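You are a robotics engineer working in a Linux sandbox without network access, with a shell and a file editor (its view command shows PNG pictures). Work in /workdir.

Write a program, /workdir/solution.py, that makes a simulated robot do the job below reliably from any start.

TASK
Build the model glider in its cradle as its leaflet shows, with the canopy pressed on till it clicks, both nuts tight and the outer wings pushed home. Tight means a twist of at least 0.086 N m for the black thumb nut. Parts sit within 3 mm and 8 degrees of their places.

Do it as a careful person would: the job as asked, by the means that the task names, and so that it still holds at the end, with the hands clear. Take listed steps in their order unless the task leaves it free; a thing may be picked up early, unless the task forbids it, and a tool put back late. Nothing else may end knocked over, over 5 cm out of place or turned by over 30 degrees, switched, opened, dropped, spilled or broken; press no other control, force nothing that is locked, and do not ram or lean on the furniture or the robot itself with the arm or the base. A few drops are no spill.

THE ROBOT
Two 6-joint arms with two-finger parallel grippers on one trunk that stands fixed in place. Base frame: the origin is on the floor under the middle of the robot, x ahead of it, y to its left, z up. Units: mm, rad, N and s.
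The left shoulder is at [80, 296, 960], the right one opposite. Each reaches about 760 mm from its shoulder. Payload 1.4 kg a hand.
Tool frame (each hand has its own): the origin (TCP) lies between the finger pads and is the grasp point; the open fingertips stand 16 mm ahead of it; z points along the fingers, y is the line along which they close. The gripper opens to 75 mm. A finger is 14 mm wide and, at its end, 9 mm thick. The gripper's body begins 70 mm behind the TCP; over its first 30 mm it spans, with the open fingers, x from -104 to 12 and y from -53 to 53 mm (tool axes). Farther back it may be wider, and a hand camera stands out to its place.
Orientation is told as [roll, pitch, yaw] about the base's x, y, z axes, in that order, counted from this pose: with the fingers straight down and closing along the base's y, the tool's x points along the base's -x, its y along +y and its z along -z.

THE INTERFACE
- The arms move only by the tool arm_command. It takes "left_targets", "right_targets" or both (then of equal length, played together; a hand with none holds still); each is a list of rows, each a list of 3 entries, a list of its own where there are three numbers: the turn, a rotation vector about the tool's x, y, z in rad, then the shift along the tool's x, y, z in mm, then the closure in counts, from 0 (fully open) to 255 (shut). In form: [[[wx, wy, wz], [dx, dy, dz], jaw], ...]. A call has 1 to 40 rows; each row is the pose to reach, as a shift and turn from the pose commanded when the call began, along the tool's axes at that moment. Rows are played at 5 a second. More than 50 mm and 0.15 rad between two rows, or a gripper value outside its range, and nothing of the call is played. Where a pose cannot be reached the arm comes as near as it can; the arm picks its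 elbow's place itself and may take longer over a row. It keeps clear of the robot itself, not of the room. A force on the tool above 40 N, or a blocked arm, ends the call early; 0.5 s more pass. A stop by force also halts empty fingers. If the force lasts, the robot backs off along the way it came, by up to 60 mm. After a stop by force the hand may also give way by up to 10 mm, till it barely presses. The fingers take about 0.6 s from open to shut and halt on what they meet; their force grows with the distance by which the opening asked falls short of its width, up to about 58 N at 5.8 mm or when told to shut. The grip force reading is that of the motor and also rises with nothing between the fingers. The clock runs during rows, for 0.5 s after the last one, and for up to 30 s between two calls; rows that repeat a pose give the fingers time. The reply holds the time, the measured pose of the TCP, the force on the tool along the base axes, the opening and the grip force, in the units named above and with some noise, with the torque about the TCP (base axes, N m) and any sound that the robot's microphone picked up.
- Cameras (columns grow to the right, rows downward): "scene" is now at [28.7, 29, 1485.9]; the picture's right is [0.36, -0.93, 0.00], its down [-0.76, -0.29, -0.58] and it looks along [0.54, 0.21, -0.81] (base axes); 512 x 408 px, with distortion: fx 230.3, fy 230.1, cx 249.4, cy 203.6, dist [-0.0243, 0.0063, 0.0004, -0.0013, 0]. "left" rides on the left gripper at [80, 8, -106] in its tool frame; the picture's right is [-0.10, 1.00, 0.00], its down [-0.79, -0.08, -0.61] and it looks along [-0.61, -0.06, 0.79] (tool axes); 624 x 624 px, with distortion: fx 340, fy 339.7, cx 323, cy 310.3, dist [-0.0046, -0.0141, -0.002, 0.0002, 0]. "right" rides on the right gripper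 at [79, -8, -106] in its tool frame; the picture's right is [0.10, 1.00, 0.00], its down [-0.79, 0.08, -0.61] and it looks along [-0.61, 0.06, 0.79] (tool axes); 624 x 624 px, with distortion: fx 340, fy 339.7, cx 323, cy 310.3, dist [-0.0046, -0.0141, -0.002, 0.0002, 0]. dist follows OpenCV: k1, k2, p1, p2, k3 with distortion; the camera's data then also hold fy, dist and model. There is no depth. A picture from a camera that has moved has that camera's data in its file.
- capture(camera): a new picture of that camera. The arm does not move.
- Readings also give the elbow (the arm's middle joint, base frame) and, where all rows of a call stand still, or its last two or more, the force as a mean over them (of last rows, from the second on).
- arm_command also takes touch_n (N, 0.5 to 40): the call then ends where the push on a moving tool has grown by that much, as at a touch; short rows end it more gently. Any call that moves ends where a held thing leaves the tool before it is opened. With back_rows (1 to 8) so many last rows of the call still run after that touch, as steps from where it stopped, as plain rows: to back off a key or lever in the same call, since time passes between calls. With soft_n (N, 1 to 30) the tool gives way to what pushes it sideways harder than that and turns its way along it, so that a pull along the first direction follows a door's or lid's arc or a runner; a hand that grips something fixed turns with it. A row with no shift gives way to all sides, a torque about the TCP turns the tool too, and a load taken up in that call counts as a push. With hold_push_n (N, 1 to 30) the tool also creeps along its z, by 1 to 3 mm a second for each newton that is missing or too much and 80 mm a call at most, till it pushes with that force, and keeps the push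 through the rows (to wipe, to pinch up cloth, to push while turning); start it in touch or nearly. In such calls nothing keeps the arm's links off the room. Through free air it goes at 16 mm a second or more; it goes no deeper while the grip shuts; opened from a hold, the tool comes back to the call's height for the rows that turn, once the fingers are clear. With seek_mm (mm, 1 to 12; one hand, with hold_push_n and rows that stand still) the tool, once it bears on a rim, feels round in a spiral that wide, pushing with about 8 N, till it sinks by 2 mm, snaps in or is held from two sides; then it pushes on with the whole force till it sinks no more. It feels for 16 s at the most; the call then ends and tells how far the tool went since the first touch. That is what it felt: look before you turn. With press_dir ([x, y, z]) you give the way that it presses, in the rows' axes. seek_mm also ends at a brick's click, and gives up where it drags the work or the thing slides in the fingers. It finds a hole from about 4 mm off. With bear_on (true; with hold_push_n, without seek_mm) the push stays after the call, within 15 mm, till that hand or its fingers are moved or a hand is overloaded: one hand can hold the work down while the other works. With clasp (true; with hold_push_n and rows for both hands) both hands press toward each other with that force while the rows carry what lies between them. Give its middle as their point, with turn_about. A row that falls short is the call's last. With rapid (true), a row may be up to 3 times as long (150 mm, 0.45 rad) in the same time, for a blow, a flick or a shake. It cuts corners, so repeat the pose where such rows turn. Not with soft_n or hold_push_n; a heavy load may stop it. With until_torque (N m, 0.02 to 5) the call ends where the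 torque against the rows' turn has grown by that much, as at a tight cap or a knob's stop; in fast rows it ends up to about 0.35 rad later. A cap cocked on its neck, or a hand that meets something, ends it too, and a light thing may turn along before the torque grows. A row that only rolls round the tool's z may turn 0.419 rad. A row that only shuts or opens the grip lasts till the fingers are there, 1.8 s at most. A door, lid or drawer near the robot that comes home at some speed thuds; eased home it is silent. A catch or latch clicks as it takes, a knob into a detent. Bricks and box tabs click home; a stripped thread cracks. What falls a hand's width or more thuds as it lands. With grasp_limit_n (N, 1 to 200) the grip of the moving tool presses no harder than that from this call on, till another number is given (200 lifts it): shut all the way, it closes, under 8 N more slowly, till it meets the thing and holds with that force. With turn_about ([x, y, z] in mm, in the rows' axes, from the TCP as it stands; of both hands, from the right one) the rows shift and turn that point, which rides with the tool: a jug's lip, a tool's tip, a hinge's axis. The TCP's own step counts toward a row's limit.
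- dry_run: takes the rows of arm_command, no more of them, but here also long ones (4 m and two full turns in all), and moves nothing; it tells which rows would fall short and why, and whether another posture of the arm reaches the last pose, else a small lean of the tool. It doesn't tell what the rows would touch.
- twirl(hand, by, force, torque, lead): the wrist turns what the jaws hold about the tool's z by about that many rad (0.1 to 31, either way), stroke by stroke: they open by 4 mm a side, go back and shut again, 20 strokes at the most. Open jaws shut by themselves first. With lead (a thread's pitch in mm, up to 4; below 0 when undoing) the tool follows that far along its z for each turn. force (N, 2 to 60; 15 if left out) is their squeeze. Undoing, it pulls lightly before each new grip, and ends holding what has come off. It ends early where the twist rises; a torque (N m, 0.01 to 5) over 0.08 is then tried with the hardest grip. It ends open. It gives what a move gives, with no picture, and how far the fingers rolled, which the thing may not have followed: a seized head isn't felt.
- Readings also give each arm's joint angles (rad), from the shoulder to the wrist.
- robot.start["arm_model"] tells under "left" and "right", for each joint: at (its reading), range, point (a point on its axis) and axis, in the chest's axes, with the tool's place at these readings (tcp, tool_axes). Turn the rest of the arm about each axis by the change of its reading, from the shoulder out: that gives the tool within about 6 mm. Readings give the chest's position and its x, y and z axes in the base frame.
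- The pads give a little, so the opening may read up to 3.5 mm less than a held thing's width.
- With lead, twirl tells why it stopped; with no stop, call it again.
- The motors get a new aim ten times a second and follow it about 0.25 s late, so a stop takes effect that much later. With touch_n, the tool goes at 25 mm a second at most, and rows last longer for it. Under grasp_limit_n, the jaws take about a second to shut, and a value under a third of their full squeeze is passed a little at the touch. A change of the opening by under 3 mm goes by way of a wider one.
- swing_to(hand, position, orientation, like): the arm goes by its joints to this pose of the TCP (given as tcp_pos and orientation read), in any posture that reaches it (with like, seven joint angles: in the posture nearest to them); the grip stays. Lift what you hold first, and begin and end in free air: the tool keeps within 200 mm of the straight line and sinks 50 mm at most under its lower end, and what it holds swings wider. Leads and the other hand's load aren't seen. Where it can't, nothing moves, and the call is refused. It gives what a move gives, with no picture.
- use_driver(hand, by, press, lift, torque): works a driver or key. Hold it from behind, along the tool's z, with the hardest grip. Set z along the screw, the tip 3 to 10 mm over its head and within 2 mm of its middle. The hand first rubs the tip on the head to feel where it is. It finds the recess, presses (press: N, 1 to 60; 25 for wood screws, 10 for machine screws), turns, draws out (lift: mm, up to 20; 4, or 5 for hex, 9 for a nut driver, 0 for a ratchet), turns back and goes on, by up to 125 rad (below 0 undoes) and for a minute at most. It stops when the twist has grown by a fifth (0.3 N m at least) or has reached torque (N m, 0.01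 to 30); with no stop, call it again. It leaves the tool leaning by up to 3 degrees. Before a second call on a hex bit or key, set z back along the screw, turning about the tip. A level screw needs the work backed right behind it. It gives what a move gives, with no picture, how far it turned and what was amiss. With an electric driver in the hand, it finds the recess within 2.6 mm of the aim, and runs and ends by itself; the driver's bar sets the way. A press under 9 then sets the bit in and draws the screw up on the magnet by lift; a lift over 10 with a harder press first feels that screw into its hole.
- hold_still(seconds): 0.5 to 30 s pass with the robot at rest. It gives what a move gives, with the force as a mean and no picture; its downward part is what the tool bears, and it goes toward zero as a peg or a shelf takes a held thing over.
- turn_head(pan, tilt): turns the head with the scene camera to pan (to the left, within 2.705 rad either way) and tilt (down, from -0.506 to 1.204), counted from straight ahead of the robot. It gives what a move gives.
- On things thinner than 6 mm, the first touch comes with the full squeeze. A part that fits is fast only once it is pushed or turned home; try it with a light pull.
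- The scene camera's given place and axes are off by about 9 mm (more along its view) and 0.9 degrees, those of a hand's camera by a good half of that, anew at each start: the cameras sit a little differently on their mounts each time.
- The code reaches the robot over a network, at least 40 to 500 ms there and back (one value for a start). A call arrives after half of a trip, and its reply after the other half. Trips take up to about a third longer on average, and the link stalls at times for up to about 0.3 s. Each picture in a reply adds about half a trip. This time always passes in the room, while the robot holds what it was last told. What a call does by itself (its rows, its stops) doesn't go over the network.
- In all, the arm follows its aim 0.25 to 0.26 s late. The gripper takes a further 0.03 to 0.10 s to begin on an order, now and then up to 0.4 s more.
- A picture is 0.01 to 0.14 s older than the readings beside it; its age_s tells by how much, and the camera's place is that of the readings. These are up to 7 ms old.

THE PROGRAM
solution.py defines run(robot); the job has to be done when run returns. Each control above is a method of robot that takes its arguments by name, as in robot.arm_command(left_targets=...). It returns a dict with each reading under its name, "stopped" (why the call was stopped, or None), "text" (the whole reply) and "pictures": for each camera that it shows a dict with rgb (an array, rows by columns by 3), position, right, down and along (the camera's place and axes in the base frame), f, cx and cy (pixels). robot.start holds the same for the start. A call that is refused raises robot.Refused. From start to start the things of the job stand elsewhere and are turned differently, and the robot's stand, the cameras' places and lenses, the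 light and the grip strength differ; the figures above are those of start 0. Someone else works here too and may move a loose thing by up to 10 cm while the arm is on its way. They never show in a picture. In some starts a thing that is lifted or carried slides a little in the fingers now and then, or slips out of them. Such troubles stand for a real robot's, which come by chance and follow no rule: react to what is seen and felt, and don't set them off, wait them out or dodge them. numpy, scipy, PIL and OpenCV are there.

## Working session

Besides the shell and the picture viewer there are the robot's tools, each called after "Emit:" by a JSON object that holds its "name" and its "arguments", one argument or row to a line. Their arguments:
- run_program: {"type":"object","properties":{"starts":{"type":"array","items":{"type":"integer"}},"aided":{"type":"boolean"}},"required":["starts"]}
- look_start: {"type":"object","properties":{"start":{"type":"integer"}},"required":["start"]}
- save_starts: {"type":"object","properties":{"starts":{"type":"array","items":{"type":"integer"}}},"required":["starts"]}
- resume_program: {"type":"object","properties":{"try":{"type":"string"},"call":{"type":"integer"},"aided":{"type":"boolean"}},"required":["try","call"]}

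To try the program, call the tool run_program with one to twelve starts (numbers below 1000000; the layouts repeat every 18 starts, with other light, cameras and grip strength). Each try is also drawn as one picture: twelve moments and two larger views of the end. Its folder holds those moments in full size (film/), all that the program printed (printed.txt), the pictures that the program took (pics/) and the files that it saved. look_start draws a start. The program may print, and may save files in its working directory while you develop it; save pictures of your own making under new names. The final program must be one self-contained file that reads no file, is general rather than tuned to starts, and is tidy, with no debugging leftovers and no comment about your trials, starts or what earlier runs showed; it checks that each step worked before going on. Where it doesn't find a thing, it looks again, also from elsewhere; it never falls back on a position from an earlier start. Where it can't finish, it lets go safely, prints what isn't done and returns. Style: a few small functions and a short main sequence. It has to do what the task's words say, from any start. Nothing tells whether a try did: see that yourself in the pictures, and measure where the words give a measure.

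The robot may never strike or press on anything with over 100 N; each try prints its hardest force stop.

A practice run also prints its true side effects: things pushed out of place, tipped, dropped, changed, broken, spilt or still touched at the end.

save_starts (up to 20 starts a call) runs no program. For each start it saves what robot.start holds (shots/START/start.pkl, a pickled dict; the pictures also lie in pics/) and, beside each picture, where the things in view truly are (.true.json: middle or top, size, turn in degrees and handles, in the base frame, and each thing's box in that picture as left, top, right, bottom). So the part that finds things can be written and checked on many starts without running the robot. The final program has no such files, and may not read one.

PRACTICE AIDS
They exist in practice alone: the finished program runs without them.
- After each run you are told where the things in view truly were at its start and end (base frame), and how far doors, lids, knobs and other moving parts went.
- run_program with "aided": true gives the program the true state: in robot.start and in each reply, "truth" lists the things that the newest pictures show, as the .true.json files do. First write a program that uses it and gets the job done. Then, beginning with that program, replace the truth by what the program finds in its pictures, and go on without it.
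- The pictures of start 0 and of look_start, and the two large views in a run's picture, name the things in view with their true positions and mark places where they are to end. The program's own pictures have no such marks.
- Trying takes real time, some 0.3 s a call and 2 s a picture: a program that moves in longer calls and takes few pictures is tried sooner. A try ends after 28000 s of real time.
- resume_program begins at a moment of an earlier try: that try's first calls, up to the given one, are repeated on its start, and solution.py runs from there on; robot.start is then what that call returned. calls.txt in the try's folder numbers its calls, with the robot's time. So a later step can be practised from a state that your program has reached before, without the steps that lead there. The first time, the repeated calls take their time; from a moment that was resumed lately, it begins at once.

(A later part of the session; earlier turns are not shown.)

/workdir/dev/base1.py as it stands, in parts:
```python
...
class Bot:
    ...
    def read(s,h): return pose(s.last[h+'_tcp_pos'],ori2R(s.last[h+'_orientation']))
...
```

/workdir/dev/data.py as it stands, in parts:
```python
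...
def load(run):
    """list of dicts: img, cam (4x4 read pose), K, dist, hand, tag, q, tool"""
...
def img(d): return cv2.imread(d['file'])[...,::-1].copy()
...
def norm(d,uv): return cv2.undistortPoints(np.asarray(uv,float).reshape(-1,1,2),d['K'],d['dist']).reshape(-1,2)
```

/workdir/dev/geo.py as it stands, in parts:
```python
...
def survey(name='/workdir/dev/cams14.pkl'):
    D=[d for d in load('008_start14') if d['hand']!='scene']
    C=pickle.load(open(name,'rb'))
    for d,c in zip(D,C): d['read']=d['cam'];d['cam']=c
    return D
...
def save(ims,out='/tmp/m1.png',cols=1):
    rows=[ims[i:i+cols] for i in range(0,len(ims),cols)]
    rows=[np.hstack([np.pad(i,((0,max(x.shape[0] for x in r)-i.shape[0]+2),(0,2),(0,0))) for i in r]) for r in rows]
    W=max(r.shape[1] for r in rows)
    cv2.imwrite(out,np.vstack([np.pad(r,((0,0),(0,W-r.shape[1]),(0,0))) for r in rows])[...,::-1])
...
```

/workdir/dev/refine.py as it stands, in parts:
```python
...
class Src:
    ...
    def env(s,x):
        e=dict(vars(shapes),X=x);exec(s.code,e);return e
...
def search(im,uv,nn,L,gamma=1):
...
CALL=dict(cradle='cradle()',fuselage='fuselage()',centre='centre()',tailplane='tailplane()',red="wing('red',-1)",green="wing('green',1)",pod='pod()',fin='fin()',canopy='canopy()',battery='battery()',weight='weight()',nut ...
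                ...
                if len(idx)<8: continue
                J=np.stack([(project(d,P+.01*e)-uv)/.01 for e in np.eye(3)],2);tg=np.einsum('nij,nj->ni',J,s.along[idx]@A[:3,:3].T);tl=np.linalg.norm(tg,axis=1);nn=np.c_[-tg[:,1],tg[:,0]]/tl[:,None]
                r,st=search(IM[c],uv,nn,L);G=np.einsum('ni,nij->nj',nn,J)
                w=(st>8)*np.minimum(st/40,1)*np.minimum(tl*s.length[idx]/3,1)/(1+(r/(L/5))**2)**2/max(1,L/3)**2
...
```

View /tmp/m1.png

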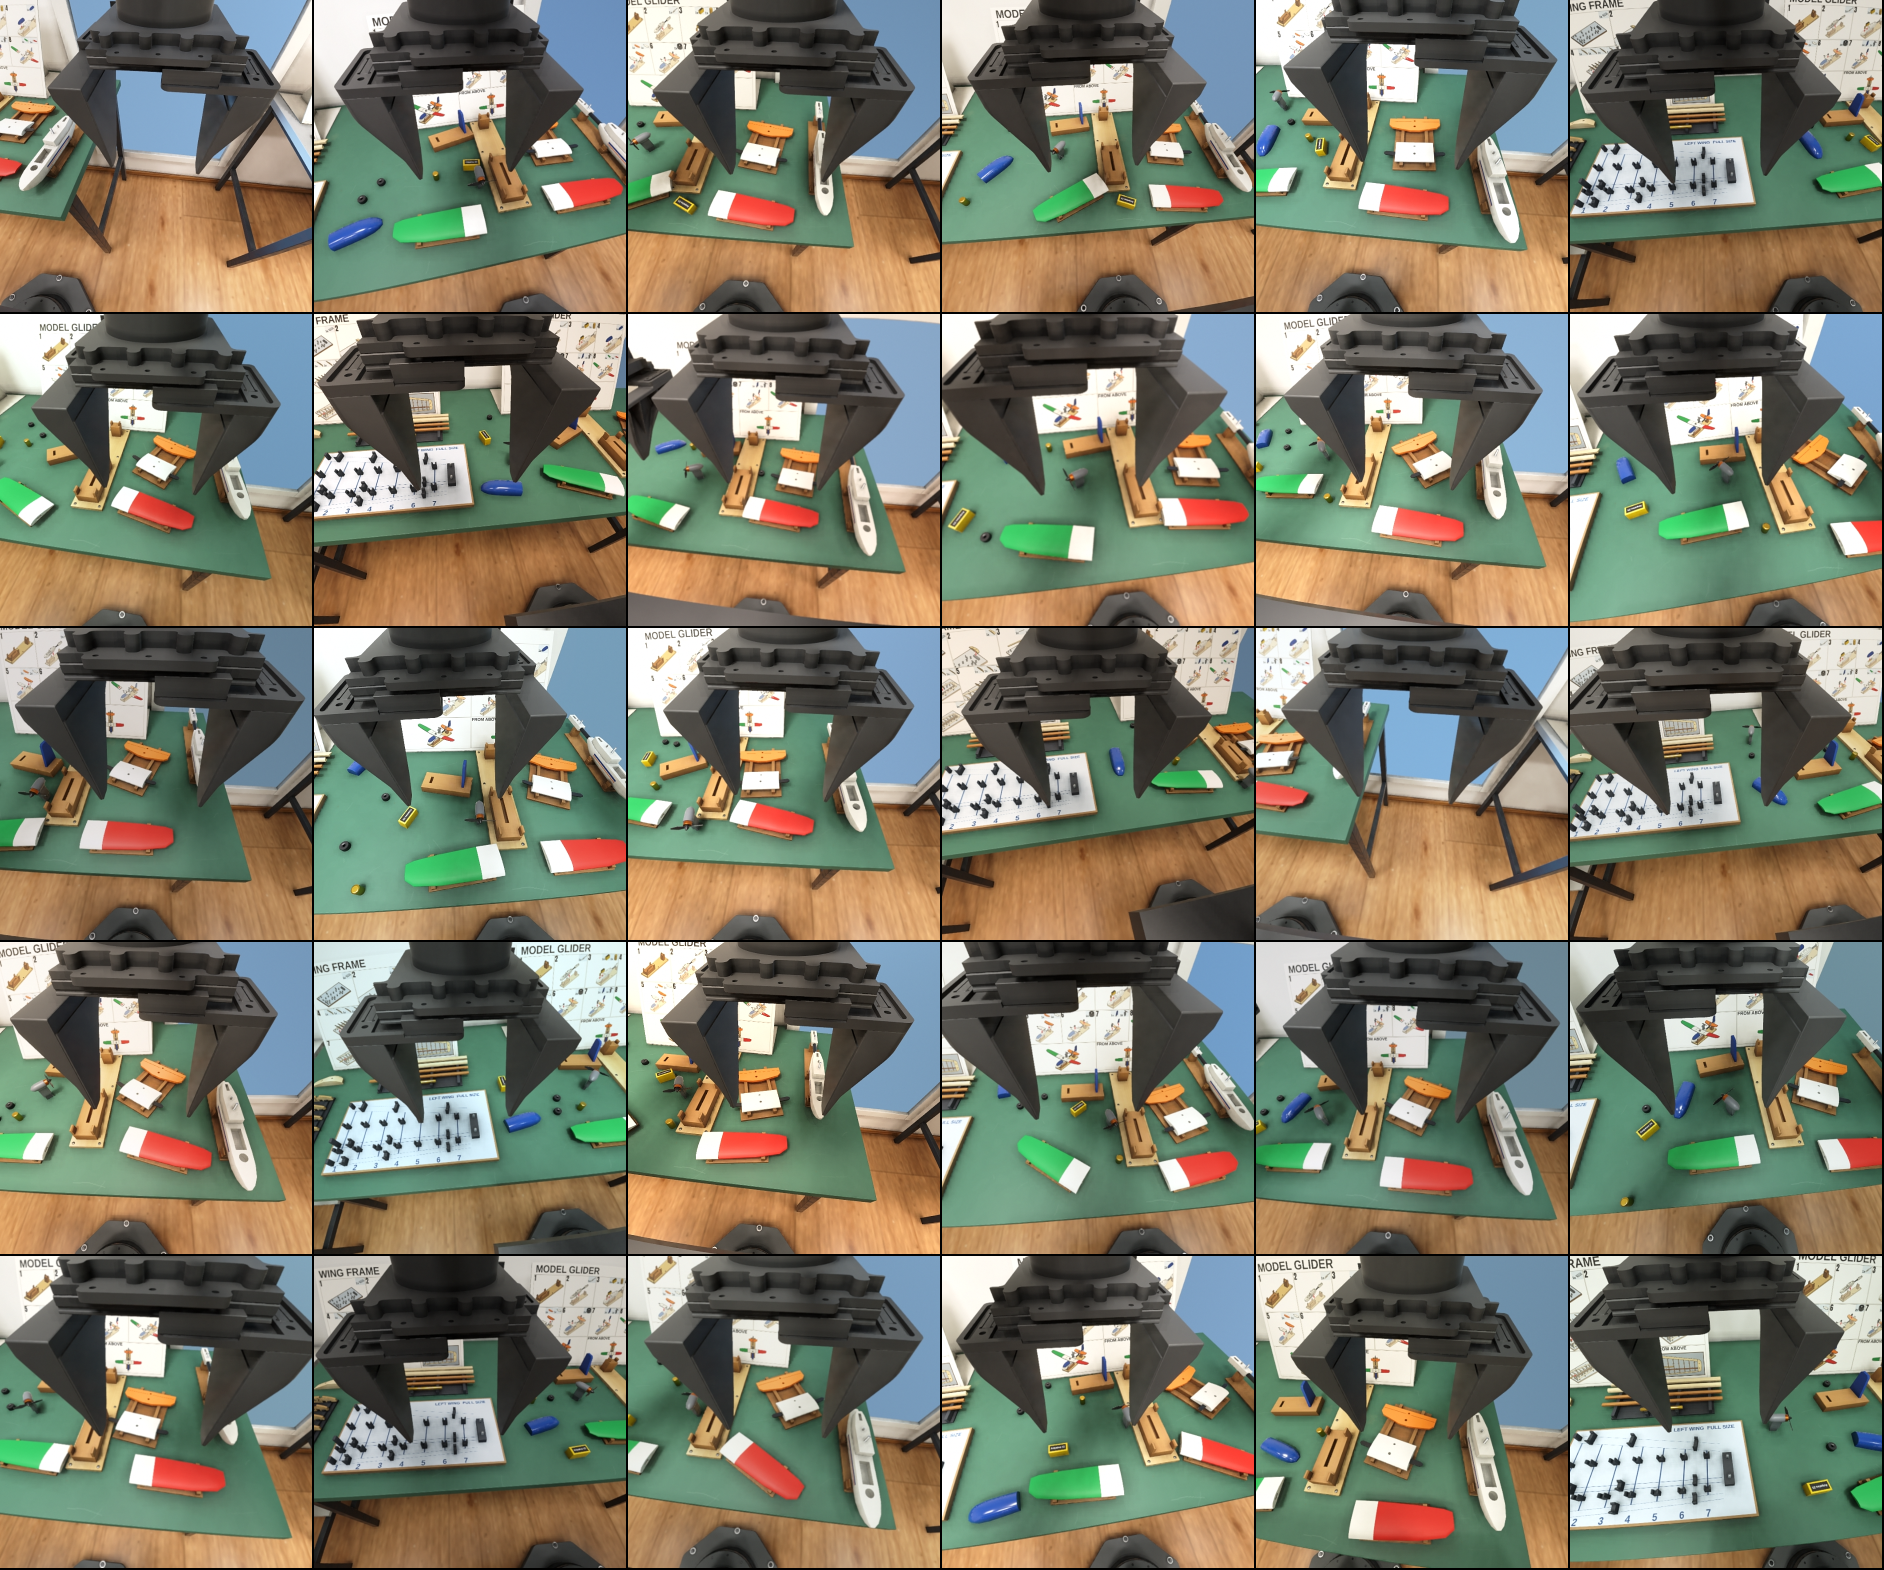

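```bash
cd /workdir; python - <<'E'
import pickle,numpy as np
for s in range(0,18,2):
    st=pickle.load(open(f'/workdir/shots/{s}/start.pkl','rb'))
    print(s,[(c,round(p['f']),round(p['cx']),round(p['cy']),p['rgb'].shape[:2]) for c,p in st['pictures'].items()],st['chest position'],st['head pan, tilt'],st['left_tcp_pos'],st['right_tcp_pos'])
print(st['text'])
E
cat > src/10_geometry.py <<'E'
# ---------------------------------------------------------------- geometry

def rx(a):
    return np.array([[1, 0, 0], [0, np.cos(a), -np.sin(a)], [0, np.sin(a), np.cos(a)]])


def ry(a):
    return np.array([[np.cos(a), 0, np.sin(a)], [0, 1, 0], [-np.sin(a), 0, np.cos(a)]])


def rz(a):
    return np.array([[np.cos(a), -np.sin(a), 0], [np.sin(a), np.cos(a), 0], [0, 0, 1]])


def pose(position=(0, 0, 0), turn=np.eye(3)):
    matrix = np.eye(4)
    matrix[:3, :3], matrix[:3, 3] = turn, position
    return matrix


def inv(matrix):
    return pose(-matrix[:3, :3].T @ matrix[:3, 3], matrix[:3, :3].T)


def apply(matrix, points):
    return np.asarray(points, float) @ matrix[:3, :3].T + matrix[:3, 3]


def from_step(step):
    """The pose that a shift and a rotation vector stand for."""
    return pose(step[:3], Rotation.from_rotvec(step[3:6]).as_matrix())


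def to_step(matrix):
    return np.r_[matrix[:3, 3], Rotation.from_matrix(matrix[:3, :3]).as_rotvec()]


def heading(matrix):
    return np.arctan2(matrix[1, 0] - matrix[0, 1], matrix[0, 0] + matrix[1, 1])


def raised(matrix, height):
    return pose((0, 0, height)) @ matrix


def unit(vectors):
    return vectors / (norm(vectors, axis=-1, keepdims=True) + 1e-9)


def spread(shift, turn):
    """Standard deviations of a pose, from mm and degrees."""
    return np.r_[np.ones(3) * shift, np.ones(3) * np.radians(turn)]


class Shape:
    """Convex solids (colour, corners) and flat marks (colour, outline, normal), sampled along their edges and faces."""

    def __init__(self, solids, marks=()):
        self.solids, self.marks = solids, marks
        self.corners = np.vstack([item[1] for item in (*solids, *marks)])
        self.low, self.high = self.corners.min(0), self.corners.max(0)
        self.middle = (self.low + self.high) / 2
        self.radius = norm(self.corners - self.middle, axis=1).max()
        hulls = [ConvexHull(corners) for _, corners in solids]
        planes = [np.unique(hull.equations.round(4), axis=0) for hull in hulls]
        self.planes, self.first = np.vstack(planes), np.cumsum([0] + [len(p) for p in planes[:-1]])
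        self.sample_edges(hulls)
        self.sample_faces(hulls)

    def sample_edges(self, hulls):
        edges, base = [], 0
        for (colour, corners), hull in zip(self.solids, hulls):
            for i, k in np.argwhere(hull.neighbors > np.arange(len(hull.neighbors))[:, None]):
                one, other = hull.equations[[i, hull.neighbors[i, k]], :3]
                if colour and one @ other < 0.9999:
                    edges.append((*(base + np.delete(hull.simplices[i], k)), one, other, one + other, one @ other < 0.6, colour))
            base += len(corners)
        for colour, corners, normal in self.marks:
            for k, corner in enumerate(corners):
                inward = corners.mean(0) - corner
                edges.append((base + k, base + (k + 1) % len(corners), normal, normal, inward, True, colour))
            base += len(corners)
        start, end, *traits = map(np.array, zip(*edges))
        length = norm(self.corners[end] - self.corners[start], axis=1)
        count = np.maximum(1, np.round(length / np.clip(self.radius / 30, 0.7, 2))).astype(int)
        self.start, self.end, self.length = (np.repeat(v, count) for v in (start, end, length / count))
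        self.normal1, self.normal2, self.outward, self.sharp, self.colour = (np.repeat(v, count, axis=0) for v in traits)
        self.share = np.concatenate([(np.arange(n) + 0.5) / n for n in count])[:, None]
        self.points = self.corners[self.start] * (1 - self.share) + self.corners[self.end] * self.share
        self.along = unit(self.corners[self.end] - self.corners[self.start])

    def sample_faces(self, hulls, count=500):
        random = np.random.default_rng(0)
        faces = np.vstack([hull.points[hull.simplices] for hull in hulls])
        area = norm(np.cross(faces[:, 1] - faces[:, 0], faces[:, 2] - faces[:, 0]), axis=1)
        chosen = random.choice(len(faces), count, p=area / area.sum())
        self.skin = np.einsum('nk,nkd->nd', random.dirichlet((1, 1, 1), count), faces[chosen])
        self.skin_normal = np.vstack([hull.equations[:, :3] for hull in hulls])[chosen]
        self.skin_colour = np.repeat([colour for colour, _ in self.solids], [len(h.simplices) for h in hulls])[chosen]

    def distance(self, points):
        """A lower bound of each point's distance from the solids, negative inside."""
        return np.maximum.reduceat(points @ self.planes[:, :3].T + self.planes[:, 3], self.first, axis=1).min(1)

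    def hides(self, points, eye, grow):
        """Which points the solids, grown by so much, hide from the eye."""
        ray = eye - points
        nearest = np.clip(((self.middle - points) * ray).sum(1) / (ray * ray).sum(1), 0, 1)
        near = norm(points + nearest[:, None] * ray - self.middle, axis=1) < self.radius + 3
        room = grow - points[near] @ self.planes[:, :3].T - self.planes[:, 3]
        rate = ray[near] @ self.planes[:, :3].T + 1e-9
        enter = np.maximum.reduceat(np.where(rate < 0, room / rate, 0), self.first, axis=1)
        leave = np.minimum.reduceat(np.where(rate > 0, room / rate, 1), self.first, axis=1)
        near[near] = (np.maximum(enter, 0) < leave).any(1)
        return near

    def outline(self, eye):
        """The edge samples that show from the eye, and which of them lie on the silhouette."""
        one, other = (((eye - self.points) * normal).sum(1) for normal in (self.normal1, self.normal2))
        shown = np.flatnonzero(np.where(self.sharp, np.maximum(one, other) > 0, one * other < 0))
        shown = shown[~self.hides(self.points[shown], eye, -0.15)]
        return shown, (one * other < 0)[shown]


class Thing:
    """A rigid body. Its place is given in its parent's frame, or in the base frame if it has none."""

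    def __init__(self, name, shape, place=None, parent=None):
        self.name, self.shape, self.place, self.parent = name, shape, place, parent

    @property
    def pose(self):
        return self.parent.pose @ self.place if self.parent else self.place

    @property
    def middle(self):
        return apply(self.pose, self.shape.middle)

    def put(self, where, parent):
        self.parent, self.place = parent, inv(parent.pose) @ where if parent else where

    def rides_on(self, other):
        return self is other or (self.parent is not None and self.parent.rides_on(other))
E
cat > src/30_vision.py <<'E'
# ---------------------------------------------------------------- vision

class Picture:
    """A picture with its camera's pose, its colours balanced on the green mat."""

    def __init__(self, shot, camera):
        self.camera, self.eye, self.maps = camera, camera[:3, 3], {}
        self.matrix = np.array([[shot['f'], 0, shot['cx']], [0, shot['fy'], shot['cy']], [0, 0, 1]])
        self.dist = np.array(shot['dist'], float)
        self.rgb = shot['rgb'].astype('f4')
        hue, saturation, value = cv2.split(cv2.cvtColor(self.rgb, cv2.COLOR_RGB2HSV))
        mat = (abs(hue - 145) < 30) & (abs(saturation - 0.37) < 0.17) & (value > 40)
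        gain = COLOURS['mat'][0] / np.median(self.rgb[mat], axis=0) if mat.mean() > 0.02 else np.ones(3)
        self.tint, self.light = tint_and_light(cv2.GaussianBlur(self.rgb, (0, 0), 0.6) * gain.astype('f4'))

    def project(self, points):
        local = (points - self.eye) @ self.camera[:3, :3]
        x, y = (local[..., k] / np.maximum(local[..., 2], 1e-3) for k in (0, 1))
        k1, k2, p1, p2, _ = self.dist
        r2 = np.minimum(x * x + y * y, 2.5)
        radial = 1 + k1 * r2 + k2 * r2 * r2
        u, v = x * radial + 2 * p1 * x * y + p2 * (r2 + 2 * x * x), y * radial + p1 * (r2 + 2 * y * y) + 2 * p2 * x * y
        return np.stack([u, v], -1) * np.diag(self.matrix)[:2] + self.matrix[:2, 2]

    def on_level(self, pixels, height):
        """Where the pixels' rays meet the level plane at this height."""
        flat = cv2.undistortPoints(np.array(pixels, float).reshape(-1, 1, 2), self.matrix, self.dist).reshape(-1, 2)
        rays = np.c_[flat, np.ones(len(flat))] @ self.camera[:3, :3].T
        return self.eye + rays * ((height - self.eye[2]) / np.minimum(rays[:, 2:], -1e-3))

    def shows(self, points, blockers=(), grow=1.0):
        pixels = self.project(points)
        shown = (pixels.min(1) > 6) & (pixels < np.array(self.rgb.shape[1::-1]) - 7).all(1)
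        for thing in blockers:
            into = inv(thing.pose)
            shown[shown] = ~thing.shape.hides(apply(into, points[shown]), apply(into, self.eye), grow)
        return shown

    def likeness(self, colour):
        """For each pixel, from 0 to 1, how well it suits the colour."""
        if colour not in self.maps:
            rgb, tolerance, darkest, lightest = COLOURS[colour]
            off_tint = norm(self.tint - tint_and_light(np.array(rgb, 'f4'))[0], axis=-1) / tolerance
            off_light = (self.light - np.clip(self.light, np.log(darkest + 10), np.log(lightest + 10))) / 0.15
            self.maps[colour] = np.exp(-0.5 * (off_tint ** 2 + off_light ** 2)).astype('f4')
        return self.maps[colour]

    def suits(self, colours, pixels):
        """The likeness at rows of pixels, each row for its own colour."""
        result = np.zeros(pixels.shape[:2], 'f4')
        for colour in set(colours):
            result[colours == colour] = pick(self.likeness(colour), pixels[colours == colour])
        return result


def tint_and_light(rgb):
    return (rgb + 12) / (rgb + 12).sum(-1, keepdims=True), np.log(rgb.max(-1) + 10)


def pick(image, pixels, kind=cv2.INTER_LINEAR):
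    return cv2.remap(image, pixels.astype('f4'), None, kind, borderMode=cv2.BORDER_REPLICATE)


def trace(picture, thing, scene):
    """The thing's edge samples that the picture should show: points, pixels, outward normals in the picture,
    their shift per mm of the point's shift, lengths in pixels, colours, and which lie on the silhouette."""
    shape, where = thing.shape, thing.pose
    index, rim = shape.outline(apply(inv(where), picture.eye))
    points = apply(where, shape.points[index])
    shown = picture.shows(points, [other for other in scene if other is not thing and other.parent is None], 1.0)
    shown[shown] = picture.shows(points[shown], [other for other in scene if other is not thing and other.parent], 0.4)
    index, rim, points = index[shown], rim[shown], points[shown]
    pixels = picture.project(points)
    slope = np.stack([(picture.project(points + 0.01 * axis) - pixels) / 0.01 for axis in np.eye(3)], 2)
    along, outward = (np.einsum('nij,nj->ni', slope, v[index] @ where[:3, :3].T) for v in (shape.along, shape.outward))
    normal = unit(along[:, ::-1] * (1, -1))
    normal *= np.where((normal * outward).sum(1) < 0, -1, 1)[:, None]
    length = norm(along, axis=1) * shape.length[index]
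    return points, pixels, normal, np.einsum('ni,nij->nj', normal, slope), length, shape.colour[index], rim, index


def edge_profile(picture, pixels, normal, colours, reach):
    """Along each normal, in half pixels out to the reach: the picture's gradient, and from 0 to 1 how much it looks like that edge."""
    offsets = np.arange(-reach - 0.5, reach + 0.6, 0.5)
    line = pixels[:, None] + offsets[:, None] * normal[:, None]
    across = (normal[:, ::-1] * (1, -1))[:, None]
    rgb = sum(pick(picture.rgb, line + k * across, cv2.INTER_CUBIC) for k in (-1, 0, 1)) / 3
    gradient = norm(rgb[:, 2:] - rgb[:, :-2], axis=2)
    inside = picture.suits(colours, line[:, 1:-1] - 1.8 * normal[:, None])
    peak = gradient >= maximum_filter1d(gradient, 5, axis=1)
    strength = np.maximum(gradient - 3, 0)
    return gradient, peak * strength / (strength + 8) * (0.3 + 0.7 * inside)


def gather(pictures, things, scene, pivot, reach):
    """For all shown edge samples: their outward shift in pixels per step of the pivot, their weights and their profiles."""
    rows = []
    for picture, thing in product(pictures, things):
        points, pixels, normal, slope, length, colours, rim, _ = trace(picture, thing, scene)
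        if len(points):
            shift = np.c_[slope @ pivot[:3, :3], np.cross(points - pivot[:3, 3], slope) @ pivot[:3, :3], rim]
            rows.append((shift, np.minimum(length, 4), *edge_profile(picture, pixels, normal, colours, reach)))
    return [np.concatenate(column) for column in zip(*rows)]


def coarse_step(shift, weight, likely, sigma, reach):
    """The step that lays the most edge samples on likely edges, by an annealed random search."""
    random = np.random.default_rng(0)
    rows = random.choice(len(weight), 250, p=weight / weight.sum())
    shift, likely = shift[rows, :6], likely[rows]
    steps = random.normal(size=(3000, 6)) * sigma * random.uniform(0.3, 1.3, (3000, 1))
    for blur in np.geomspace(max(reach / 8, 1.2), 0.8, 5):
        near = np.exp(-0.5 * (np.arange(-6, 6.1, 0.5) / blur) ** 2)
        padded = np.pad(likely, ((0, 0), (13, 13)))
        table = (sliding_window_view(padded, len(near), axis=1) * near).max(2)
        at = np.clip(np.rint(2 * (steps @ shift.T + reach) + 1).astype(int), 0, table.shape[1] - 1)
        score = 60 * table[np.arange(len(rows)), at].mean(1) - 0.5 * ((steps / sigma) ** 2).sum(1)
        best = steps[np.argsort(-score)[:60]]
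        scatter = np.linalg.inv(6 * shift.T @ shift / len(rows) / blur ** 2 + np.diag(4 / sigma ** 2))
        steps = np.vstack([best, np.repeat(best, 16, 0) + random.normal(size=(960, 6)) @ np.linalg.cholesky(scatter).T])
    return best[0]


def nearest_edges(gradient, likely, reach):
    """For each profile, the offset of its likeliest edge near the middle, and how likely that is."""
    offsets = np.arange(-reach, reach + 0.1, 0.5)
    at = 1 + (likely * np.exp(-0.5 * (offsets / (0.55 * reach)) ** 2))[:, 1:-1].argmax(1)
    before, here, after = (gradient[np.arange(len(at)), at + k] for k in (-1, 0, 1))
    fraction = np.clip(0.25 * (before - after) / np.minimum(before + after - 2 * here, -1e-6), -0.25, 0.25)
    return offsets[at] + fraction, likely[np.arange(len(at)), at]


def fit(pictures, thing, sigma, scene, pivot=None):
    """Moves the thing, with all that rides on it, until its edges lie on those in the pictures. Sigma tells how far off
    it may be, along and about the pivot's axes. Returns the share of its outline that the pictures bear out."""
    things = [other for other in scene if other.rides_on(thing)]
    pivot = pose(thing.middle, thing.pose[:3, :3]) if pivot is None else pivot
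    grip, step = inv(pivot) @ thing.pose, np.zeros(7)
    prior = np.diag(np.r_[sigma, 0.25] ** -2.0)
    for stage, reach in enumerate((2, 0, 4, 3, 2.5, 2.5)):
        reach = reach or np.clip(np.ceil(2.5 * np.percentile(norm(shift[:, :6] * sigma, axis=1), 80)), 5, 40)
        rows = gather(pictures, things, scene, pivot @ from_step(step), reach)
        if not rows or rows[1].sum() < 25:
            return 0.0
        shift, weight, gradient, likely = rows
        if stage == 1:
            step[:6] = coarse_step(shift, weight, likely, sigma, reach)
        elif stage > 1:
            offset, sure = nearest_edges(gradient, likely, reach)
            offset, change = offset - shift[:, 6] * step[6], np.zeros(7)
            for _ in range(4):
                miss = offset - shift @ change
                trust = weight * sure / (1 + (miss / (reach / 4)) ** 2) ** 2 / (1 + weight.sum() / 1200)
                change = np.linalg.solve(shift.T * trust @ shift + prior, shift.T @ (trust * offset) - prior @ step)
            step += change
        thing.put(pivot @ from_step(step) @ grip, thing.parent)
    return float(np.average(np.minimum(sure / 0.5, 1) * np.exp(-0.5 * (miss / 0.9) ** 2), weights=weight))
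E
cat > src/00_head.py <<'E'
"""Builds the model glider in its cradle, in the order of its leaflet. Units: mm, rad, N."""
import re
from itertools import product

import cv2
import numpy as np
from numpy.lib.stride_tricks import sliding_window_view
from numpy.linalg import norm
from scipy.ndimage import maximum_filter1d
from scipy.optimize import least_squares
from scipy.spatial import ConvexHull
from scipy.spatial.transform import Rotation

TABLE = 740.0
E
cat > /tmp/c2.py <<'E'
import sys; sys.path.insert(0,'/workdir/dev')
from refine import *
D=survey();src=Src('/workdir/dev/models_fit.py');env=src.env(src.x)
L={};exec(open('/workdir/src/00_head.py').read()+open('/workdir/src/10_geometry.py').read()+open('/workdir/src/30_vision.py').read(),L)
L['COLOURS']={'mat':((75,115,92),0,0,0)}
T=pickle.load(open('/workdir/dev/poses14.pkl','rb'))
S=[L['Thing'](k,L['Shape'](*eval(v,env)),T[k]) for k,v in CALL.items()]
acc={}
for d in D[::2]:
    K=d['K'];p=L['Picture'](dict(rgb=img(d),f=K[0,0],fy=K[1,1],cx=K[0,2],cy=K[1,2],dist=d['dist']),d['cam'])
    for t in S:
        P=L['apply'](t.pose,t.shape.skin+.3*t.shape.skin_normal);ok=p.shows(P,S,0.);uv=p.project(P);ok&=(uv[:,1]<260)&(np.linalg.norm(P-p.eye,axis=1)<350)
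        ok&=((t.shape.skin_normal@t.pose[:3,:3].T)*L['unit'](p.eye-P)).sum(1)>.4
        u=uv[ok].round().astype(int)
        for c in set(t.shape.skin_colour[ok]):
            m=t.shape.skin_colour[ok]==c;acc.setdefault((c,t.name),[]).append(np.c_[p.tint[u[m,1],u[m,0]],np.exp(p.light[u[m,1],u[m,0]])-10])
for k,v in sorted(acc.items()):
    v=np.vstack(v);m=np.median(v,0);rgb=m[:3]/m[:3].max()*(m[3]+12)-12
    print(k[0],k[1],len(v),rgb.round(),'tint dev',np.percentile(np.linalg.norm(v[:,:3]-m[:3],axis=1),[50,80,90])*100,'light',np.percentile(v[:,3],[5,20,80,95]).round())
E
python /tmp/c2.py
```

```text
0 [('scene', 230, 249, 204, (408, 512)), ('right', 340, 323, 310, (624, 624)), ('left', 340, 323, 310, (624, 624))] [0.1, 0.1, 959.8] [0.37, 0.949] [346.3, 236.8, 977.7] [292.8, -412.2, 975.9]
2 [('scene', 224, 249, 204, (408, 512)), ('right', 340, 323, 310, (624, 624)), ('left', 340, 323, 310, (624, 624))] [-0.1, -0.1, 959.9] [-0.377, 1.045] [291.6, 419.5, 975.7] [326.8, -221.0, 978.1]
4 [('scene', 223, 249, 204, (408, 512)), ('right', 340, 323, 310, (624, 624)), ('left', 340, 323, 310, (624, 624))] [0.0, 0.0, 960.0] [-0.005, 1.033] [306.7, 131.9, 978.2] [253.1, -98.1, 1019.8]
6 [('scene', 238, 249, 204, (408, 512)), ('right', 340, 323, 310, (624, 624)), ('left', 340, 323, 310, (624, 624))] [-0.0, -0.0, 960.0] [0.297, 1.033] [317.5, 233.4, 977.1] [268.0, -48.7, 978.1]
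8 [('scene', 232, 249, 204, (408, 512)), ('right', 340, 323, 310, (624, 624)), ('left', 340, 323, 310, (624, 624))] [-0.1, 0.1, 960.0] [0.171, 0.911] [248.7, 477.9, 976.5] [273.0, -446.0, 976.7]
10 [('scene', 247, 249, 204, (408, 512)), ('right', 340, 323, 310, (624, 624)), ('left', 340, 323, 310, (624, 624))] [-0.1, -0.2, 960.0] [0.382, 1.028] [304.6, 249.7, 1029.3] [268.0, -49.9, 978.2]
12 [('scene', 227, 249, 204, (408, 512)), ('right', 340, 323, 310, (624, 624)), ('left', 340, 323, 310, (624, 624))] [0.1, -0.0, 959.8] [-0.035, 1.021] [281.8, 438.6, 977.0] [336.9, -204.7, 978.0]
14 [('scene', 244, 249, 204, (408, 512)), ('right', 340, 323, 310, (624, 624)), ('left', 340, 323, 310, (624, 624))] [0.0, -0.0, 960.0] [-0.311, 1.047] [294.8, 406.8, 975.8] [316.8, -235.0, 978.1]
16 [('scene', 250, 249, 204, (408, 512)), ('right', 340, 323, 310, (624, 624)), ('left', 340, 323, 310, (624, 624))] [-0.2, 0.1, 960.0] [-0.059, 1.094] [319.0, 95.0, 978.6] [322.1, -227.6, 1002.4]
time: 0.0
left_tcp_pos: [319.0, 95.0, 978.6]
left_orientation: [-0.009, 0.0, -0.004]
left_wrist_force: [0.0, -0.4, 0.7]
left_ft_torque: [0.0, 0.01, -0.01]
left_width: 75.0
left_grasp_force: 0.1
left_joint angles: [0.592, 0.36, 0.0, 1.405, 1.372, 1.562, 0.588]
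left_elbow: [157.2, 236.5, 1207.0]
right_tcp_pos: [322.1, -227.6, 1002.4]
right_orientation: [0.005, 0.0, 0.002]
right_wrist_force: [-0.1, 0.2, -0.4]
right_ft_torque: [-0.02, 0.03, 0.03]
right_width: 74.7
right_grasp_force: 0.0
right_joint angles: [0.23, 0.162, 0.0, 1.56, 1.417, 1.566, 0.229]
right_elbow: [123.3, -286.6, 1222.4]
chest position: [-0.2, 0.1, 960.0]
chest axes: [[1.0, 0.0, 0.0], [0.0, 1.0, 0.0], [0.0, 0.0, 1.0]]
head pan, tilt: [-0.059, 1.094]
 fuselage 152 [195. 178. 171.] tint dev [ 2.38  7.76 17.53] light [ 93. 141. 237. 276.]
black centre 254 [55. 56. 55.] tint dev [2.28 4.38 5.54] light [32. 44. 72. 89.]
black fuselage 56 [45. 42. 40.] tint dev [3.06 6.07 7.93] light [20. 35. 60. 82.]
black nut 865 [37. 44. 40.] tint dev [1.73 4.24 5.16] light [ 10.  15.  86. 116.]
black nut2 598 [43. 45. 42.] tint dev [ 1.81  5.08 16.03] light [  8.  18.  61. 238.]
black pod 82 [28. 31. 29.] tint dev [2.68 4.48 6.23] light [15. 19. 48. 70.]
blue canopy 1721 [ 46.  75. 142.] tint dev [ 5.11  8.42 10.78] light [ 34.  80. 169. 197.]
blue fin 723 [31. 46. 89.] tint dev [ 2.9   7.45 37.03] light [ 50.  70. 143. 175.]
brass weight 1786 [80. 73. 18.] tint dev [ 5.63  8.29 10.05] light [ 34.  49. 171. 240.]
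copper pod 19 [72. 34.  9.] tint dev [ 4.46 10.07 11.14] light [ 32.  36. 154. 225.]
green green 602 [ 65. 188. 100.] tint dev [3.18 4.7  6.27] light [ 58. 165. 217. 230.]
grey pod 326 [60. 65. 64.] tint dev [1.03 2.11 2.74] light [ 38.  48.  94. 112.]
orange tailplane 1450 [237. 125.  42.] tint dev [2.94 5.61 7.61] light [150. 204. 262. 281.]
ply cradle 679 [205. 173. 116.] tint dev [1.67 2.98 3.79] light [ 65. 146. 252. 280.]
red red 702 [226.  61.  51.] tint dev [3.05 6.19 9.64] light [164. 195. 258. 267.]
steel fuselage 13 [159. 152. 152.] tint dev [1.21 1.53 1.99] light [133. 141. 215. 298.]
white centre 1827 [256. 250. 247.] tint dev [0.89 1.94 2.15] light [146. 228. 293. 327.]
white fuselage 455 [236. 230. 223.] tint dev [1.03 2.02 2.57] light [111. 173. 271. 303.]
white green 255 [253. 255. 254.] tint dev [0.96 2.23 2.86] light [105. 217. 271. 322.]
white red 280 [221. 230. 220.] tint dev [1.15 1.77 2.29] light [123. 209. 258. 270.]
wood cradle 599 [152. 106.  61.] tint dev [2.59 4.12 5.42] light [ 58.  88. 205. 234.]
yellow battery 779 [106.  93.  18.] tint dev [ 5.8  24.26 26.45] light [ 49.  70. 166. 219.]
```

```bash
cd /workdir; cat > src/20_models.py <<'E'
# ---------------------------------------------------------------- models of the parts

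UP = (0, 0, 1)
COLOURS = {  # typical colour, tolerance of its tint, darkest and lightest value
    'mat': ((75, 115, 92), 0.03, 40, 190), 'white': ((240, 238, 232), 0.035, 130, 400), 'black': ((42, 44, 43), 0.05, 0, 75),
    'grey': ((68, 70, 72), 0.025, 45, 150), 'steel': ((160, 155, 155), 0.05, 70, 400), 'hole': ((120, 110, 100), 1.0, 0, 400),
    'blue': ((38, 64, 135), 0.08, 50, 230), 'red': ((226, 55, 48), 0.07, 110, 400), 'green': ((58, 185, 92), 0.05, 110, 300),
    'orange': ((237, 122, 38), 0.045, 150, 400), 'yellow': ((160, 135, 22), 0.06, 60, 400), 'brass': ((110, 96, 22), 0.07, 45, 400),
    'copper': ((130, 62, 20), 0.08, 35, 300), 'wood': ((152, 106, 61), 0.04, 60, 250), 'ply': ((205, 173, 116), 0.03, 120, 400),
    'finger': ((55, 55, 55), 0.06, 0, 120)}


def mirrored(points):
    points = np.array(points, float)
    return np.vstack([points, points[::-1] * (1, -1, 1)])


def box(x0, x1, y0, y1, z0, z1):
    return np.array(list(product((x0, x1), (y0, y1), (z0, z1))), float)


def slab(outline, z0, z1):
    return mirrored([(x, y, z) for z in (z0, z1) for x, y in outline])


def oblong(x0, x1, half, z):
    return mirrored([(x0, half, z), (x1, half, z)])


def ring(x, z, radius, count=16):
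    angles = np.arange(count) * 2 * np.pi / count
    return np.c_[x + radius * np.cos(angles), radius * np.sin(angles), np.full(count, z)]


def upright(x, *profile, count=24):
    """A turned body on a vertical axis, from (height, radius) pairs."""
    return np.vstack([ring(x, z, radius, count) for z, radius in profile])


def lying(z, *profile, count=20):
    """A turned body along x, from (x, radius) pairs."""
    return upright(z, *profile, count=count)[:, ::-1]


def cradle_shape():
    def cheek(x0, x1, y0, y1, z0, z1):
        return np.array([(x, y, z) for x in (x0, x1) for y, z in ((y0, z0), (y1, z0), (y1, z1), (y0 + ~2.0, z1), (y0, z1 - ~2.2))])
    plate, half, end, top, post, post_half, inner, outer = ~8.0, ~23.5, ~55.0, ~30.0, ~46.0, ~14.4, ~18.5, ~41.0
    cheeks = [cheek(x0, x1, inner, half, top, ~43.8) for x0, x1 in ((-end, -outer), (outer, end))]
    cheeks.append(cheek(~188.0, ~200.0, ~9.5, post_half, post, ~55.7))
    solids = [('ply', slab([(~-71.0, 36), (~223.6, 36)], 0, plate)), ('wood', box(-end, end, -half, half, plate, top)),
              ('wood', box(~182.0, ~206.0, -post_half, post_half, plate, post))]
    slot = ~31.3
    return Shape(solids + [('wood', c * (1, side, 1)) for c in cheeks for side in (1, -1)], [('hole', oblong(-slot, slot, ~3.6, top), UP)])


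def fuselage_shape():
    deck, half, seat, seat_half, tail, tail_half = ~30.0, ~18.0, ~46.0, ~14.7, ~32.0, ~9.0
    sections = [(~-116.0, ~2.6, ~22.5, 15), (~-108.2, ~9.4, ~26.7, 8), (~-97.1, ~14.0, ~29.2, 3), (~-81.9, ~17.0, deck, 0),
                (~-60.0, half, deck, 0), (~51.0, half, deck, 0), (~80.2, ~13.9, deck, 8), (~106.0, ~6.2, deck, 18)]
    hull = mirrored([(x, w, top - drop) for x, w, top, _ in sections for drop in (0, 1)])
    belly = mirrored([point for x, w, top, low in sections for point in
                      ((x, w - 0.3, top - 1), (x, w - 0.3, 0.6 * low + 0.4 * top), (x, 0.7 * w, 0.9 * low + 0.1 * top), (x, 0.4 * w, low))])
    solids = [('white', hull), ('', belly), ('black', lying(~23.5, (105, 5), (159, 5))), ('black', box(~-30.6, ~30.6, -3, 3, ~-9.0, 0)),
              ('white', slab([(~-4.0, seat_half), (~50.5, seat_half), (~72.8, ~10.8), (~89.2, ~6.6)], deck, seat)),
              ('white', box(~159.0, ~232.0, -tail_half, tail_half, ~17.0, tail))]
    for x, foot, top, radius in ((~19.0, seat, ~63.7, 2.4), (~43.0, seat, ~52.5, 2), (~175.0, tail, ~45.5, 2.4), (~195.0, tail, ~38.0, 2)):
        solids.append(('steel', upright(x, (foot, radius), (top, radius), count=12)))
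    holes = [ring(~-69.0, deck, ~7.4, 24), oblong(~-55.0, ~-14.0, ~9.5, deck), oblong(~65.4, ~83.0, ~2.9, seat), oblong(~207.0, ~227.0, ~2.9, tail)]
    x0, x1, z0, z1 = ~-56.0, ~44.0, ~18.0, ~22.0
    stripe = np.array([(x0, half, z0), (x1, half, z0), (x1, half, z1), (x0, half, z1)])
    return Shape(solids, [('hole', hole, UP) for hole in holes] + [('hole', stripe * (1, side, 1), (0, side, 0)) for side in (1, -1)])


def aerofoil(y, front=-28, rear=28, thickness=1.0):
    profile = [(-28, 0), (-28, ~4.4), (~-25.1, ~7.1), (~-17.3, ~9.6), (-8, 10), (~5.9, ~8.4), (28, ~2.9), (28, 0)]
    return np.array([(front + (x + 28) / 56 * (rear - front), y, z * thickness) for x, z in profile])


def centre_shape():
    end, front, rear, taper, tip = ~44.4, ~-13.0, ~-3.2, ~65.5, ~70.4
    outline = ((front, end), (rear, end), (rear, taper), (~-4.9, tip), (~-10.3, tip), (front, taper))
    tongue = np.array([(x, y, z) for x, y in outline for z in (~4.3, ~6.8)])
    return Shape([('white', mirrored(aerofoil(end))), ('black', tongue), ('black', tongue * (1, -1, 1))],
                 [('hole', ring(~-10.1, ~9.8, ~2.8), UP), ('hole', ring(~13.6, ~6.1, ~2.4), UP)])


def wing_shape(colour, side):
    joint = aerofoil(~40.2)
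    outer = [joint, aerofoil(~110.3, ~-25.9, ~24.8, ~0.88), aerofoil(~155.0, ~-20.1, ~20.9, ~0.66), aerofoil(170, ~-9.2, ~16.7, ~0.41)]
    x0, x1, z0, z1 = ~-13.6, ~-2.6, ~3.4, ~6.8
    socket = np.array([(x0, 0, z0), (x1, 0, z0), (x1, 0, z1), (x0, 0, z1)])
    return Shape([('white', np.vstack([aerofoil(0), joint]) * (1, side, 1)), (colour, np.vstack(outer) * (1, side, 1))],
                 [('hole', socket, (0, -side, 0))])


def tailplane_shape():
    top, tip = ~5.8, ~66.1
    return Shape([('orange', slab([(~-21.2, ~12.0), (~-10.2, ~58.1), (~-1.2, tip), (21, tip)], 0, top))],
                 [('hole', ring(~-7.1, top, ~2.9), UP), ('hole', ring(~12.9, top, ~2.4), UP)])


def pod_shape():
    axis, radius, rear, hub, prop, half, tab = ~48.8, ~9.0, ~11.9, ~18.9, ~22.2, ~4.3, ~8.5
    stations = ((3, 0.5, ~2.1), (~14.1, ~1.4, ~3.9), (~30.1, 0.8, ~2.3))
    blade = np.array([(prop + s * dx, y, s * dz) for y, dx, dz in stations for s in (1, -1)] + [(prop + 1, 13, 0), (prop - 1, 13, 0)])
    return Shape([('grey', lying(axis, (~-22.3, ~2.0), (~-17.2, ~7.0), (~-9.3, radius), (rear, radius))),
                  ('copper', lying(axis, (rear, 7.5), (hub, 7.5))), ('black', lying(axis, (hub, ~3.6), (~24.9, ~3.5), (~29.1, 0.5), count=10)),
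                  ('black', blade + (0, 0, axis)), ('black', blade * (1, -1, -1) + (0, 0, axis)),
                  ('grey', box(~-10.9, ~10.6, -half, half, 12, axis - 7)), ('grey', box(-tab, tab, -2.5, 2.5, 0, 12))])


def fin_shape():
    top = ~55.7
    outline = ((~-12.2, 0), (~4.9, ~51.9), (~9.8, top), (~25.6, top), (~29.6, ~51.8), (~25.6, 0))
    return Shape([('blue', mirrored([(x, 3, z) for x, z in outline])), ('blue', box(-9.5, 9.5, -2.5, 2.5, -11, 0))])


def canopy_shape():
    sections = ((-46, ~5.7, ~3.8), (~-36.5, ~11.0, ~11.7), (~-21.9, ~16.4, ~18.1), (~0.1, ~17.2, ~22.4), (~24.9, ~17.1, ~21.8), (46, ~16.5, ~18.8))
    arch = np.abs([(np.cos(a), np.sin(a)) for a in np.linspace(0, np.pi / 2, 7)]) ** ~0.78
    return Shape([('blue', mirrored([(x, half * c, height * s) for x, half, height in sections for c, s in arch]))])


def battery_shape():
    label = ~16.9
    return Shape([('yellow', box(-20, 20, -9, 9, 0, 24))], [('yellow', oblong(-label, label, ~6.4, 24), UP)])


def weight_shape():
    return Shape([('brass', upright(0, (0, 5.5), (1.5, 7), (22.5, 7), (24, 5.5)))])


def nut_shape():
    radius = ~8.7
    return Shape([('black', upright(0, (0, radius), (~10.5, radius)))])


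def rack_shape(front, rear, half, rail):
    """A holder's plate and its two rails, under a part that lies on them."""
    return Shape([('wood', box(front, rear, -half, half, -18, -12))]
                 + [('wood', box(front + 5, rear - 5, y - 4, y + 4, -12, 0)) for y in (rail, -rail)])


def finger_shape():
    """The finger on the tool's +y side, with the jaws shut."""
    sections = ((~15.5, ~-3.5, ~6.5, ~0.1, ~1.8), (~4.0, ~-14.0, ~7.5, ~0.4, ~4.8), (~-12.0, ~-28.0, ~8.5, ~0.8, ~10.0),
                (~-45.0, ~-52.0, ~10.0, ~1.6, ~22.5))
    tip = np.array([(x, y, z) for z, far, near, inner, outer in sections for x in (far, near) for y in (inner, outer)])
    return Shape([('finger', tip[:8]), ('finger', tip[4:12]), ('finger', tip[8:]), ('', box(-97, 10, 0, 25, -64, -45))])
E
cat > dev/lib.py <<'E'
"""loads src/*.py into one namespace; ~numbers in the models are parameters"""
import glob,re,numpy as np,types
def text(files=None):
    return '\n\n'.join(open(f).read() for f in sorted(glob.glob('/workdir/src/*.py')) if files is None or int(f.split('/')[-1][:2])<=files).replace('~~','@@')
def clean(t): return re.sub(r'~(-?\d)',r'\1',t)
def load(files=None):
    m=types.ModuleType('sol');exec(compile(clean(text(files)),'sol.py','exec'),vars(m));return m
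def shot(d):
    import cv2
    K=d['K'];return dict(rgb=cv2.imread(d['file'])[...,::-1].copy(),f=K[0,0],fy=K[1,1],cx=K[0,2],cy=K[1,2],dist=d['dist'])
def overlay(L,p,things,scene,scale=3,crop=None,pad=10,flip=True):
    import cv2
    im=cv2.resize(p.rgb.astype('u1'),None,fx=scale,fy=scale,interpolation=cv2.INTER_CUBIC);U=[np.zeros((0,2))]
    for t in things:
        uv=L.trace(p,t,scene)[1];U.append(uv)
        for u in np.rint((uv+.5)*scale-.5).astype(int): im[u[1],u[0]]=(255,0,255);im[u[1]-1,u[0]]=(255,255,255)
    U=np.vstack(U)
    if crop is None: crop=[*np.clip(U.min(0)-pad,0,600),*np.clip(U.max(0)+pad,20,624)] if len(U) else [0,0,624,624]
    im=im[int(crop[1]*scale):int(crop[3]*scale),int(crop[0]*scale):int(crop[2]*scale)]
    return im[::-1,::-1].copy() if flip else im
E
cat > /tmp/f1.py <<'E'
import sys,time; sys.path.insert(0,'/workdir/dev')
from geo import *
import lib
L=lib.load()
D=pickle.load(open('/workdir/dev/grip.pkl','rb'))
F=L.finger_shape();ims=[]
for d in D[:5]:
    p=L.Picture(lib.shot(d),d['cam']);w=d['rep']['left_width']
    f=L.Thing('f',F,pose([0,w/2,0]));g=L.Thing('g',F,pose([0,-w,0],np.diag([1,-1,1])),f)
    t=time.time();print(L.fit([p],f,L.spread(2,1),[f,g]),time.time()-t,L.to_step(f.pose))
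    ims.append(lib.overlay(L,p,[f,g],[f,g],2))
save(ims[::2],cols=1)
E
python /tmp/f1.py
```

```text
0.4227374080369421 0.16451263427734375 [-1.25 37.24 -0.26  0.   -0.01 -0.01]
0.4397797078429918 0.16680526733398438 [-1.42 27.8  -0.28  0.   -0.02 -0.01]
0.41076829814037874 0.17471647262573242 [-1.96 18.51  1.27  0.   -0.02 -0.  ]
0.4290397431935155 0.16278505325317383 [-1.88  9.46  1.56 -0.   -0.02 -0.01]
0.4913518517921731 0.14404940605163574 [-6.74 -0.41 -3.16  0.01 -0.02 -0.01]
```

View /tmp/m1.png

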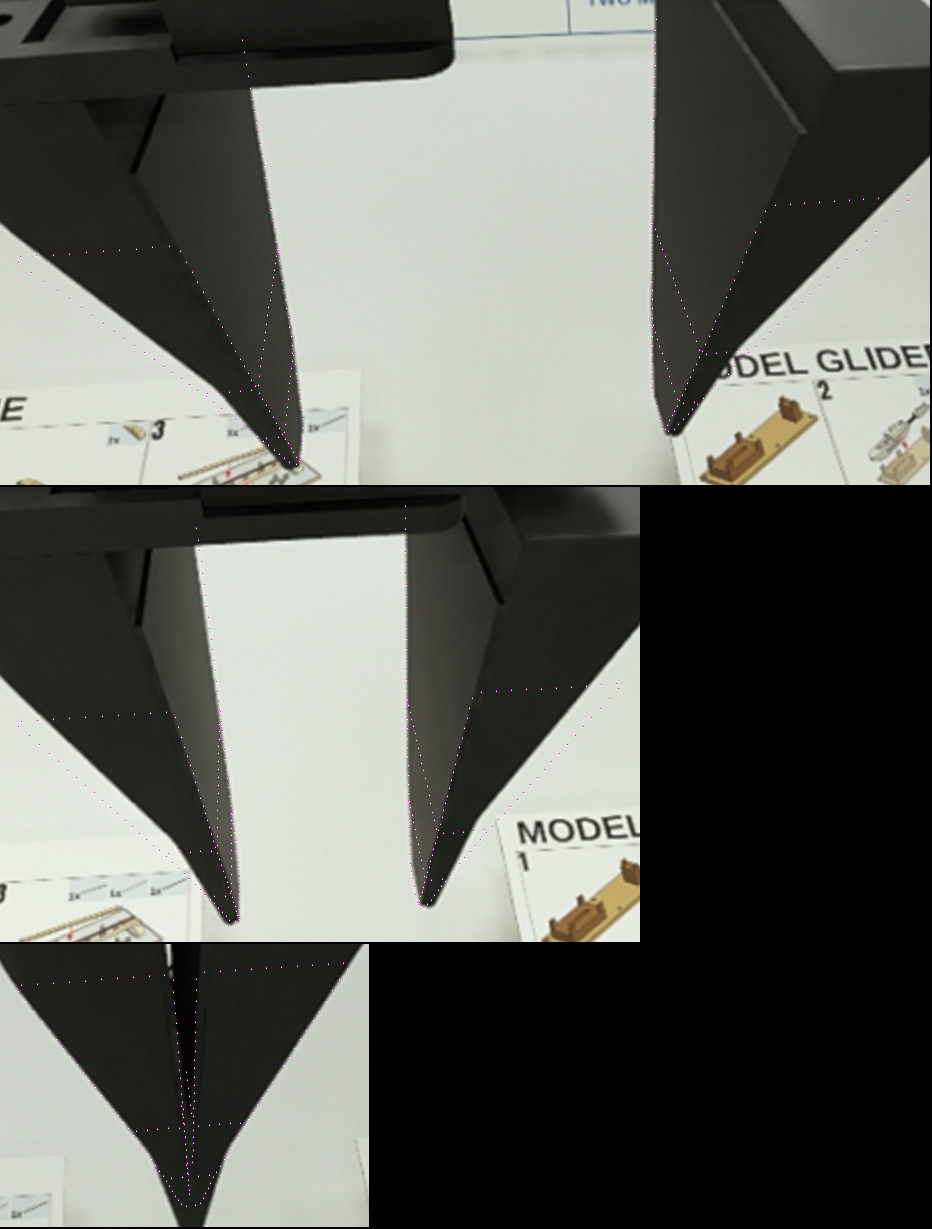

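```bash
cd /workdir; cat > /tmp/f2.py <<'E'
import sys,time; sys.path.insert(0,'/workdir/dev')
from geo import *
D=pickle.load(open('/workdir/dev/grip.pkl','rb'))[:4]
C=D[0]['cam'];c=C[:3,3]
t=np.arange(-1.1,1.1,0.0005);W=np.array([d['rep']['left_width'] for d in D])
IM=[cv2.GaussianBlur(img(d).astype('f4').mean(2),(0,0),.5) for d in D]
for ph in np.radians(np.r_[31:40:.75,40:64:2]):
    u=np.array([-np.sin(ph),0,np.cos(ph)]);P=c+100*(u+t[:,None]*[0,1,0]);E=[]
    for d,im in zip(D,IM):
        uv=project(d,P,C).astype('f4');v=cv2.remap(im,uv[None,:,0],uv[None,:,1],cv2.INTER_CUBIC,borderMode=cv2.BORDER_REPLICATE)[0]
        k=np.flatnonzero(np.diff((v<115).astype(int)));
        if len(k)!=4: E.append([np.nan]*6);continue
        g=np.abs(np.gradient(cv2.GaussianBlur(v[None],(0,0),5)[0]))
        m=[a+25+g[a+25:b-25].argmax() if b-a>60 else a for a,b in (k[:2],k[2:])]
        E.append(t[[k[0],m[0],k[1],k[2],m[1],k[3]]])
    E=np.array(E);ok=np.isfinite(E[:,0])
    if ok.sum()<3: print(round(np.degrees(ph),1),ok);continue
    o=[]
    for i in range(3):
        half=(E[ok,5-i]-E[ok,i])/2;a,b=np.polyfit(W[ok]/2,half,1);rho=1/a;p=c+rho*u
        o.append('x %5.1f z %5.1f y %5.2f mid %5.2f'%(p[0],p[2],b*rho,c[1]+rho*np.mean(E[ok,5-i]+E[ok,i])/2))
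    print('%4.1f'%np.degrees(ph),' | '.join(o))
E
python /tmp/f2.py
```

```text
31.0 [False False False False]
31.8 [False False False False]
32.5 [False False False False]
33.2 [False False False False]
34.0 [False False False False]
34.8 [False False False False]
35.5 [False False False False]
36.2 [False False False False]
37.0 [False False False False]
37.8 [False False False False]
38.5 [False False False False]
39.2 [False False False False]
40.0 [False False False False]
42.0 [False False False False]
44.0 [False False False False]
46.0 [False False False False]
48.0 [False False False False]
50.0 [False False False False]
52.0 [False False False False]
54.0 [False False False False]
56.0 [False False False False]
58.0 [False False False False]
60.0 [False False False False]
62.0 [False False False False]
```

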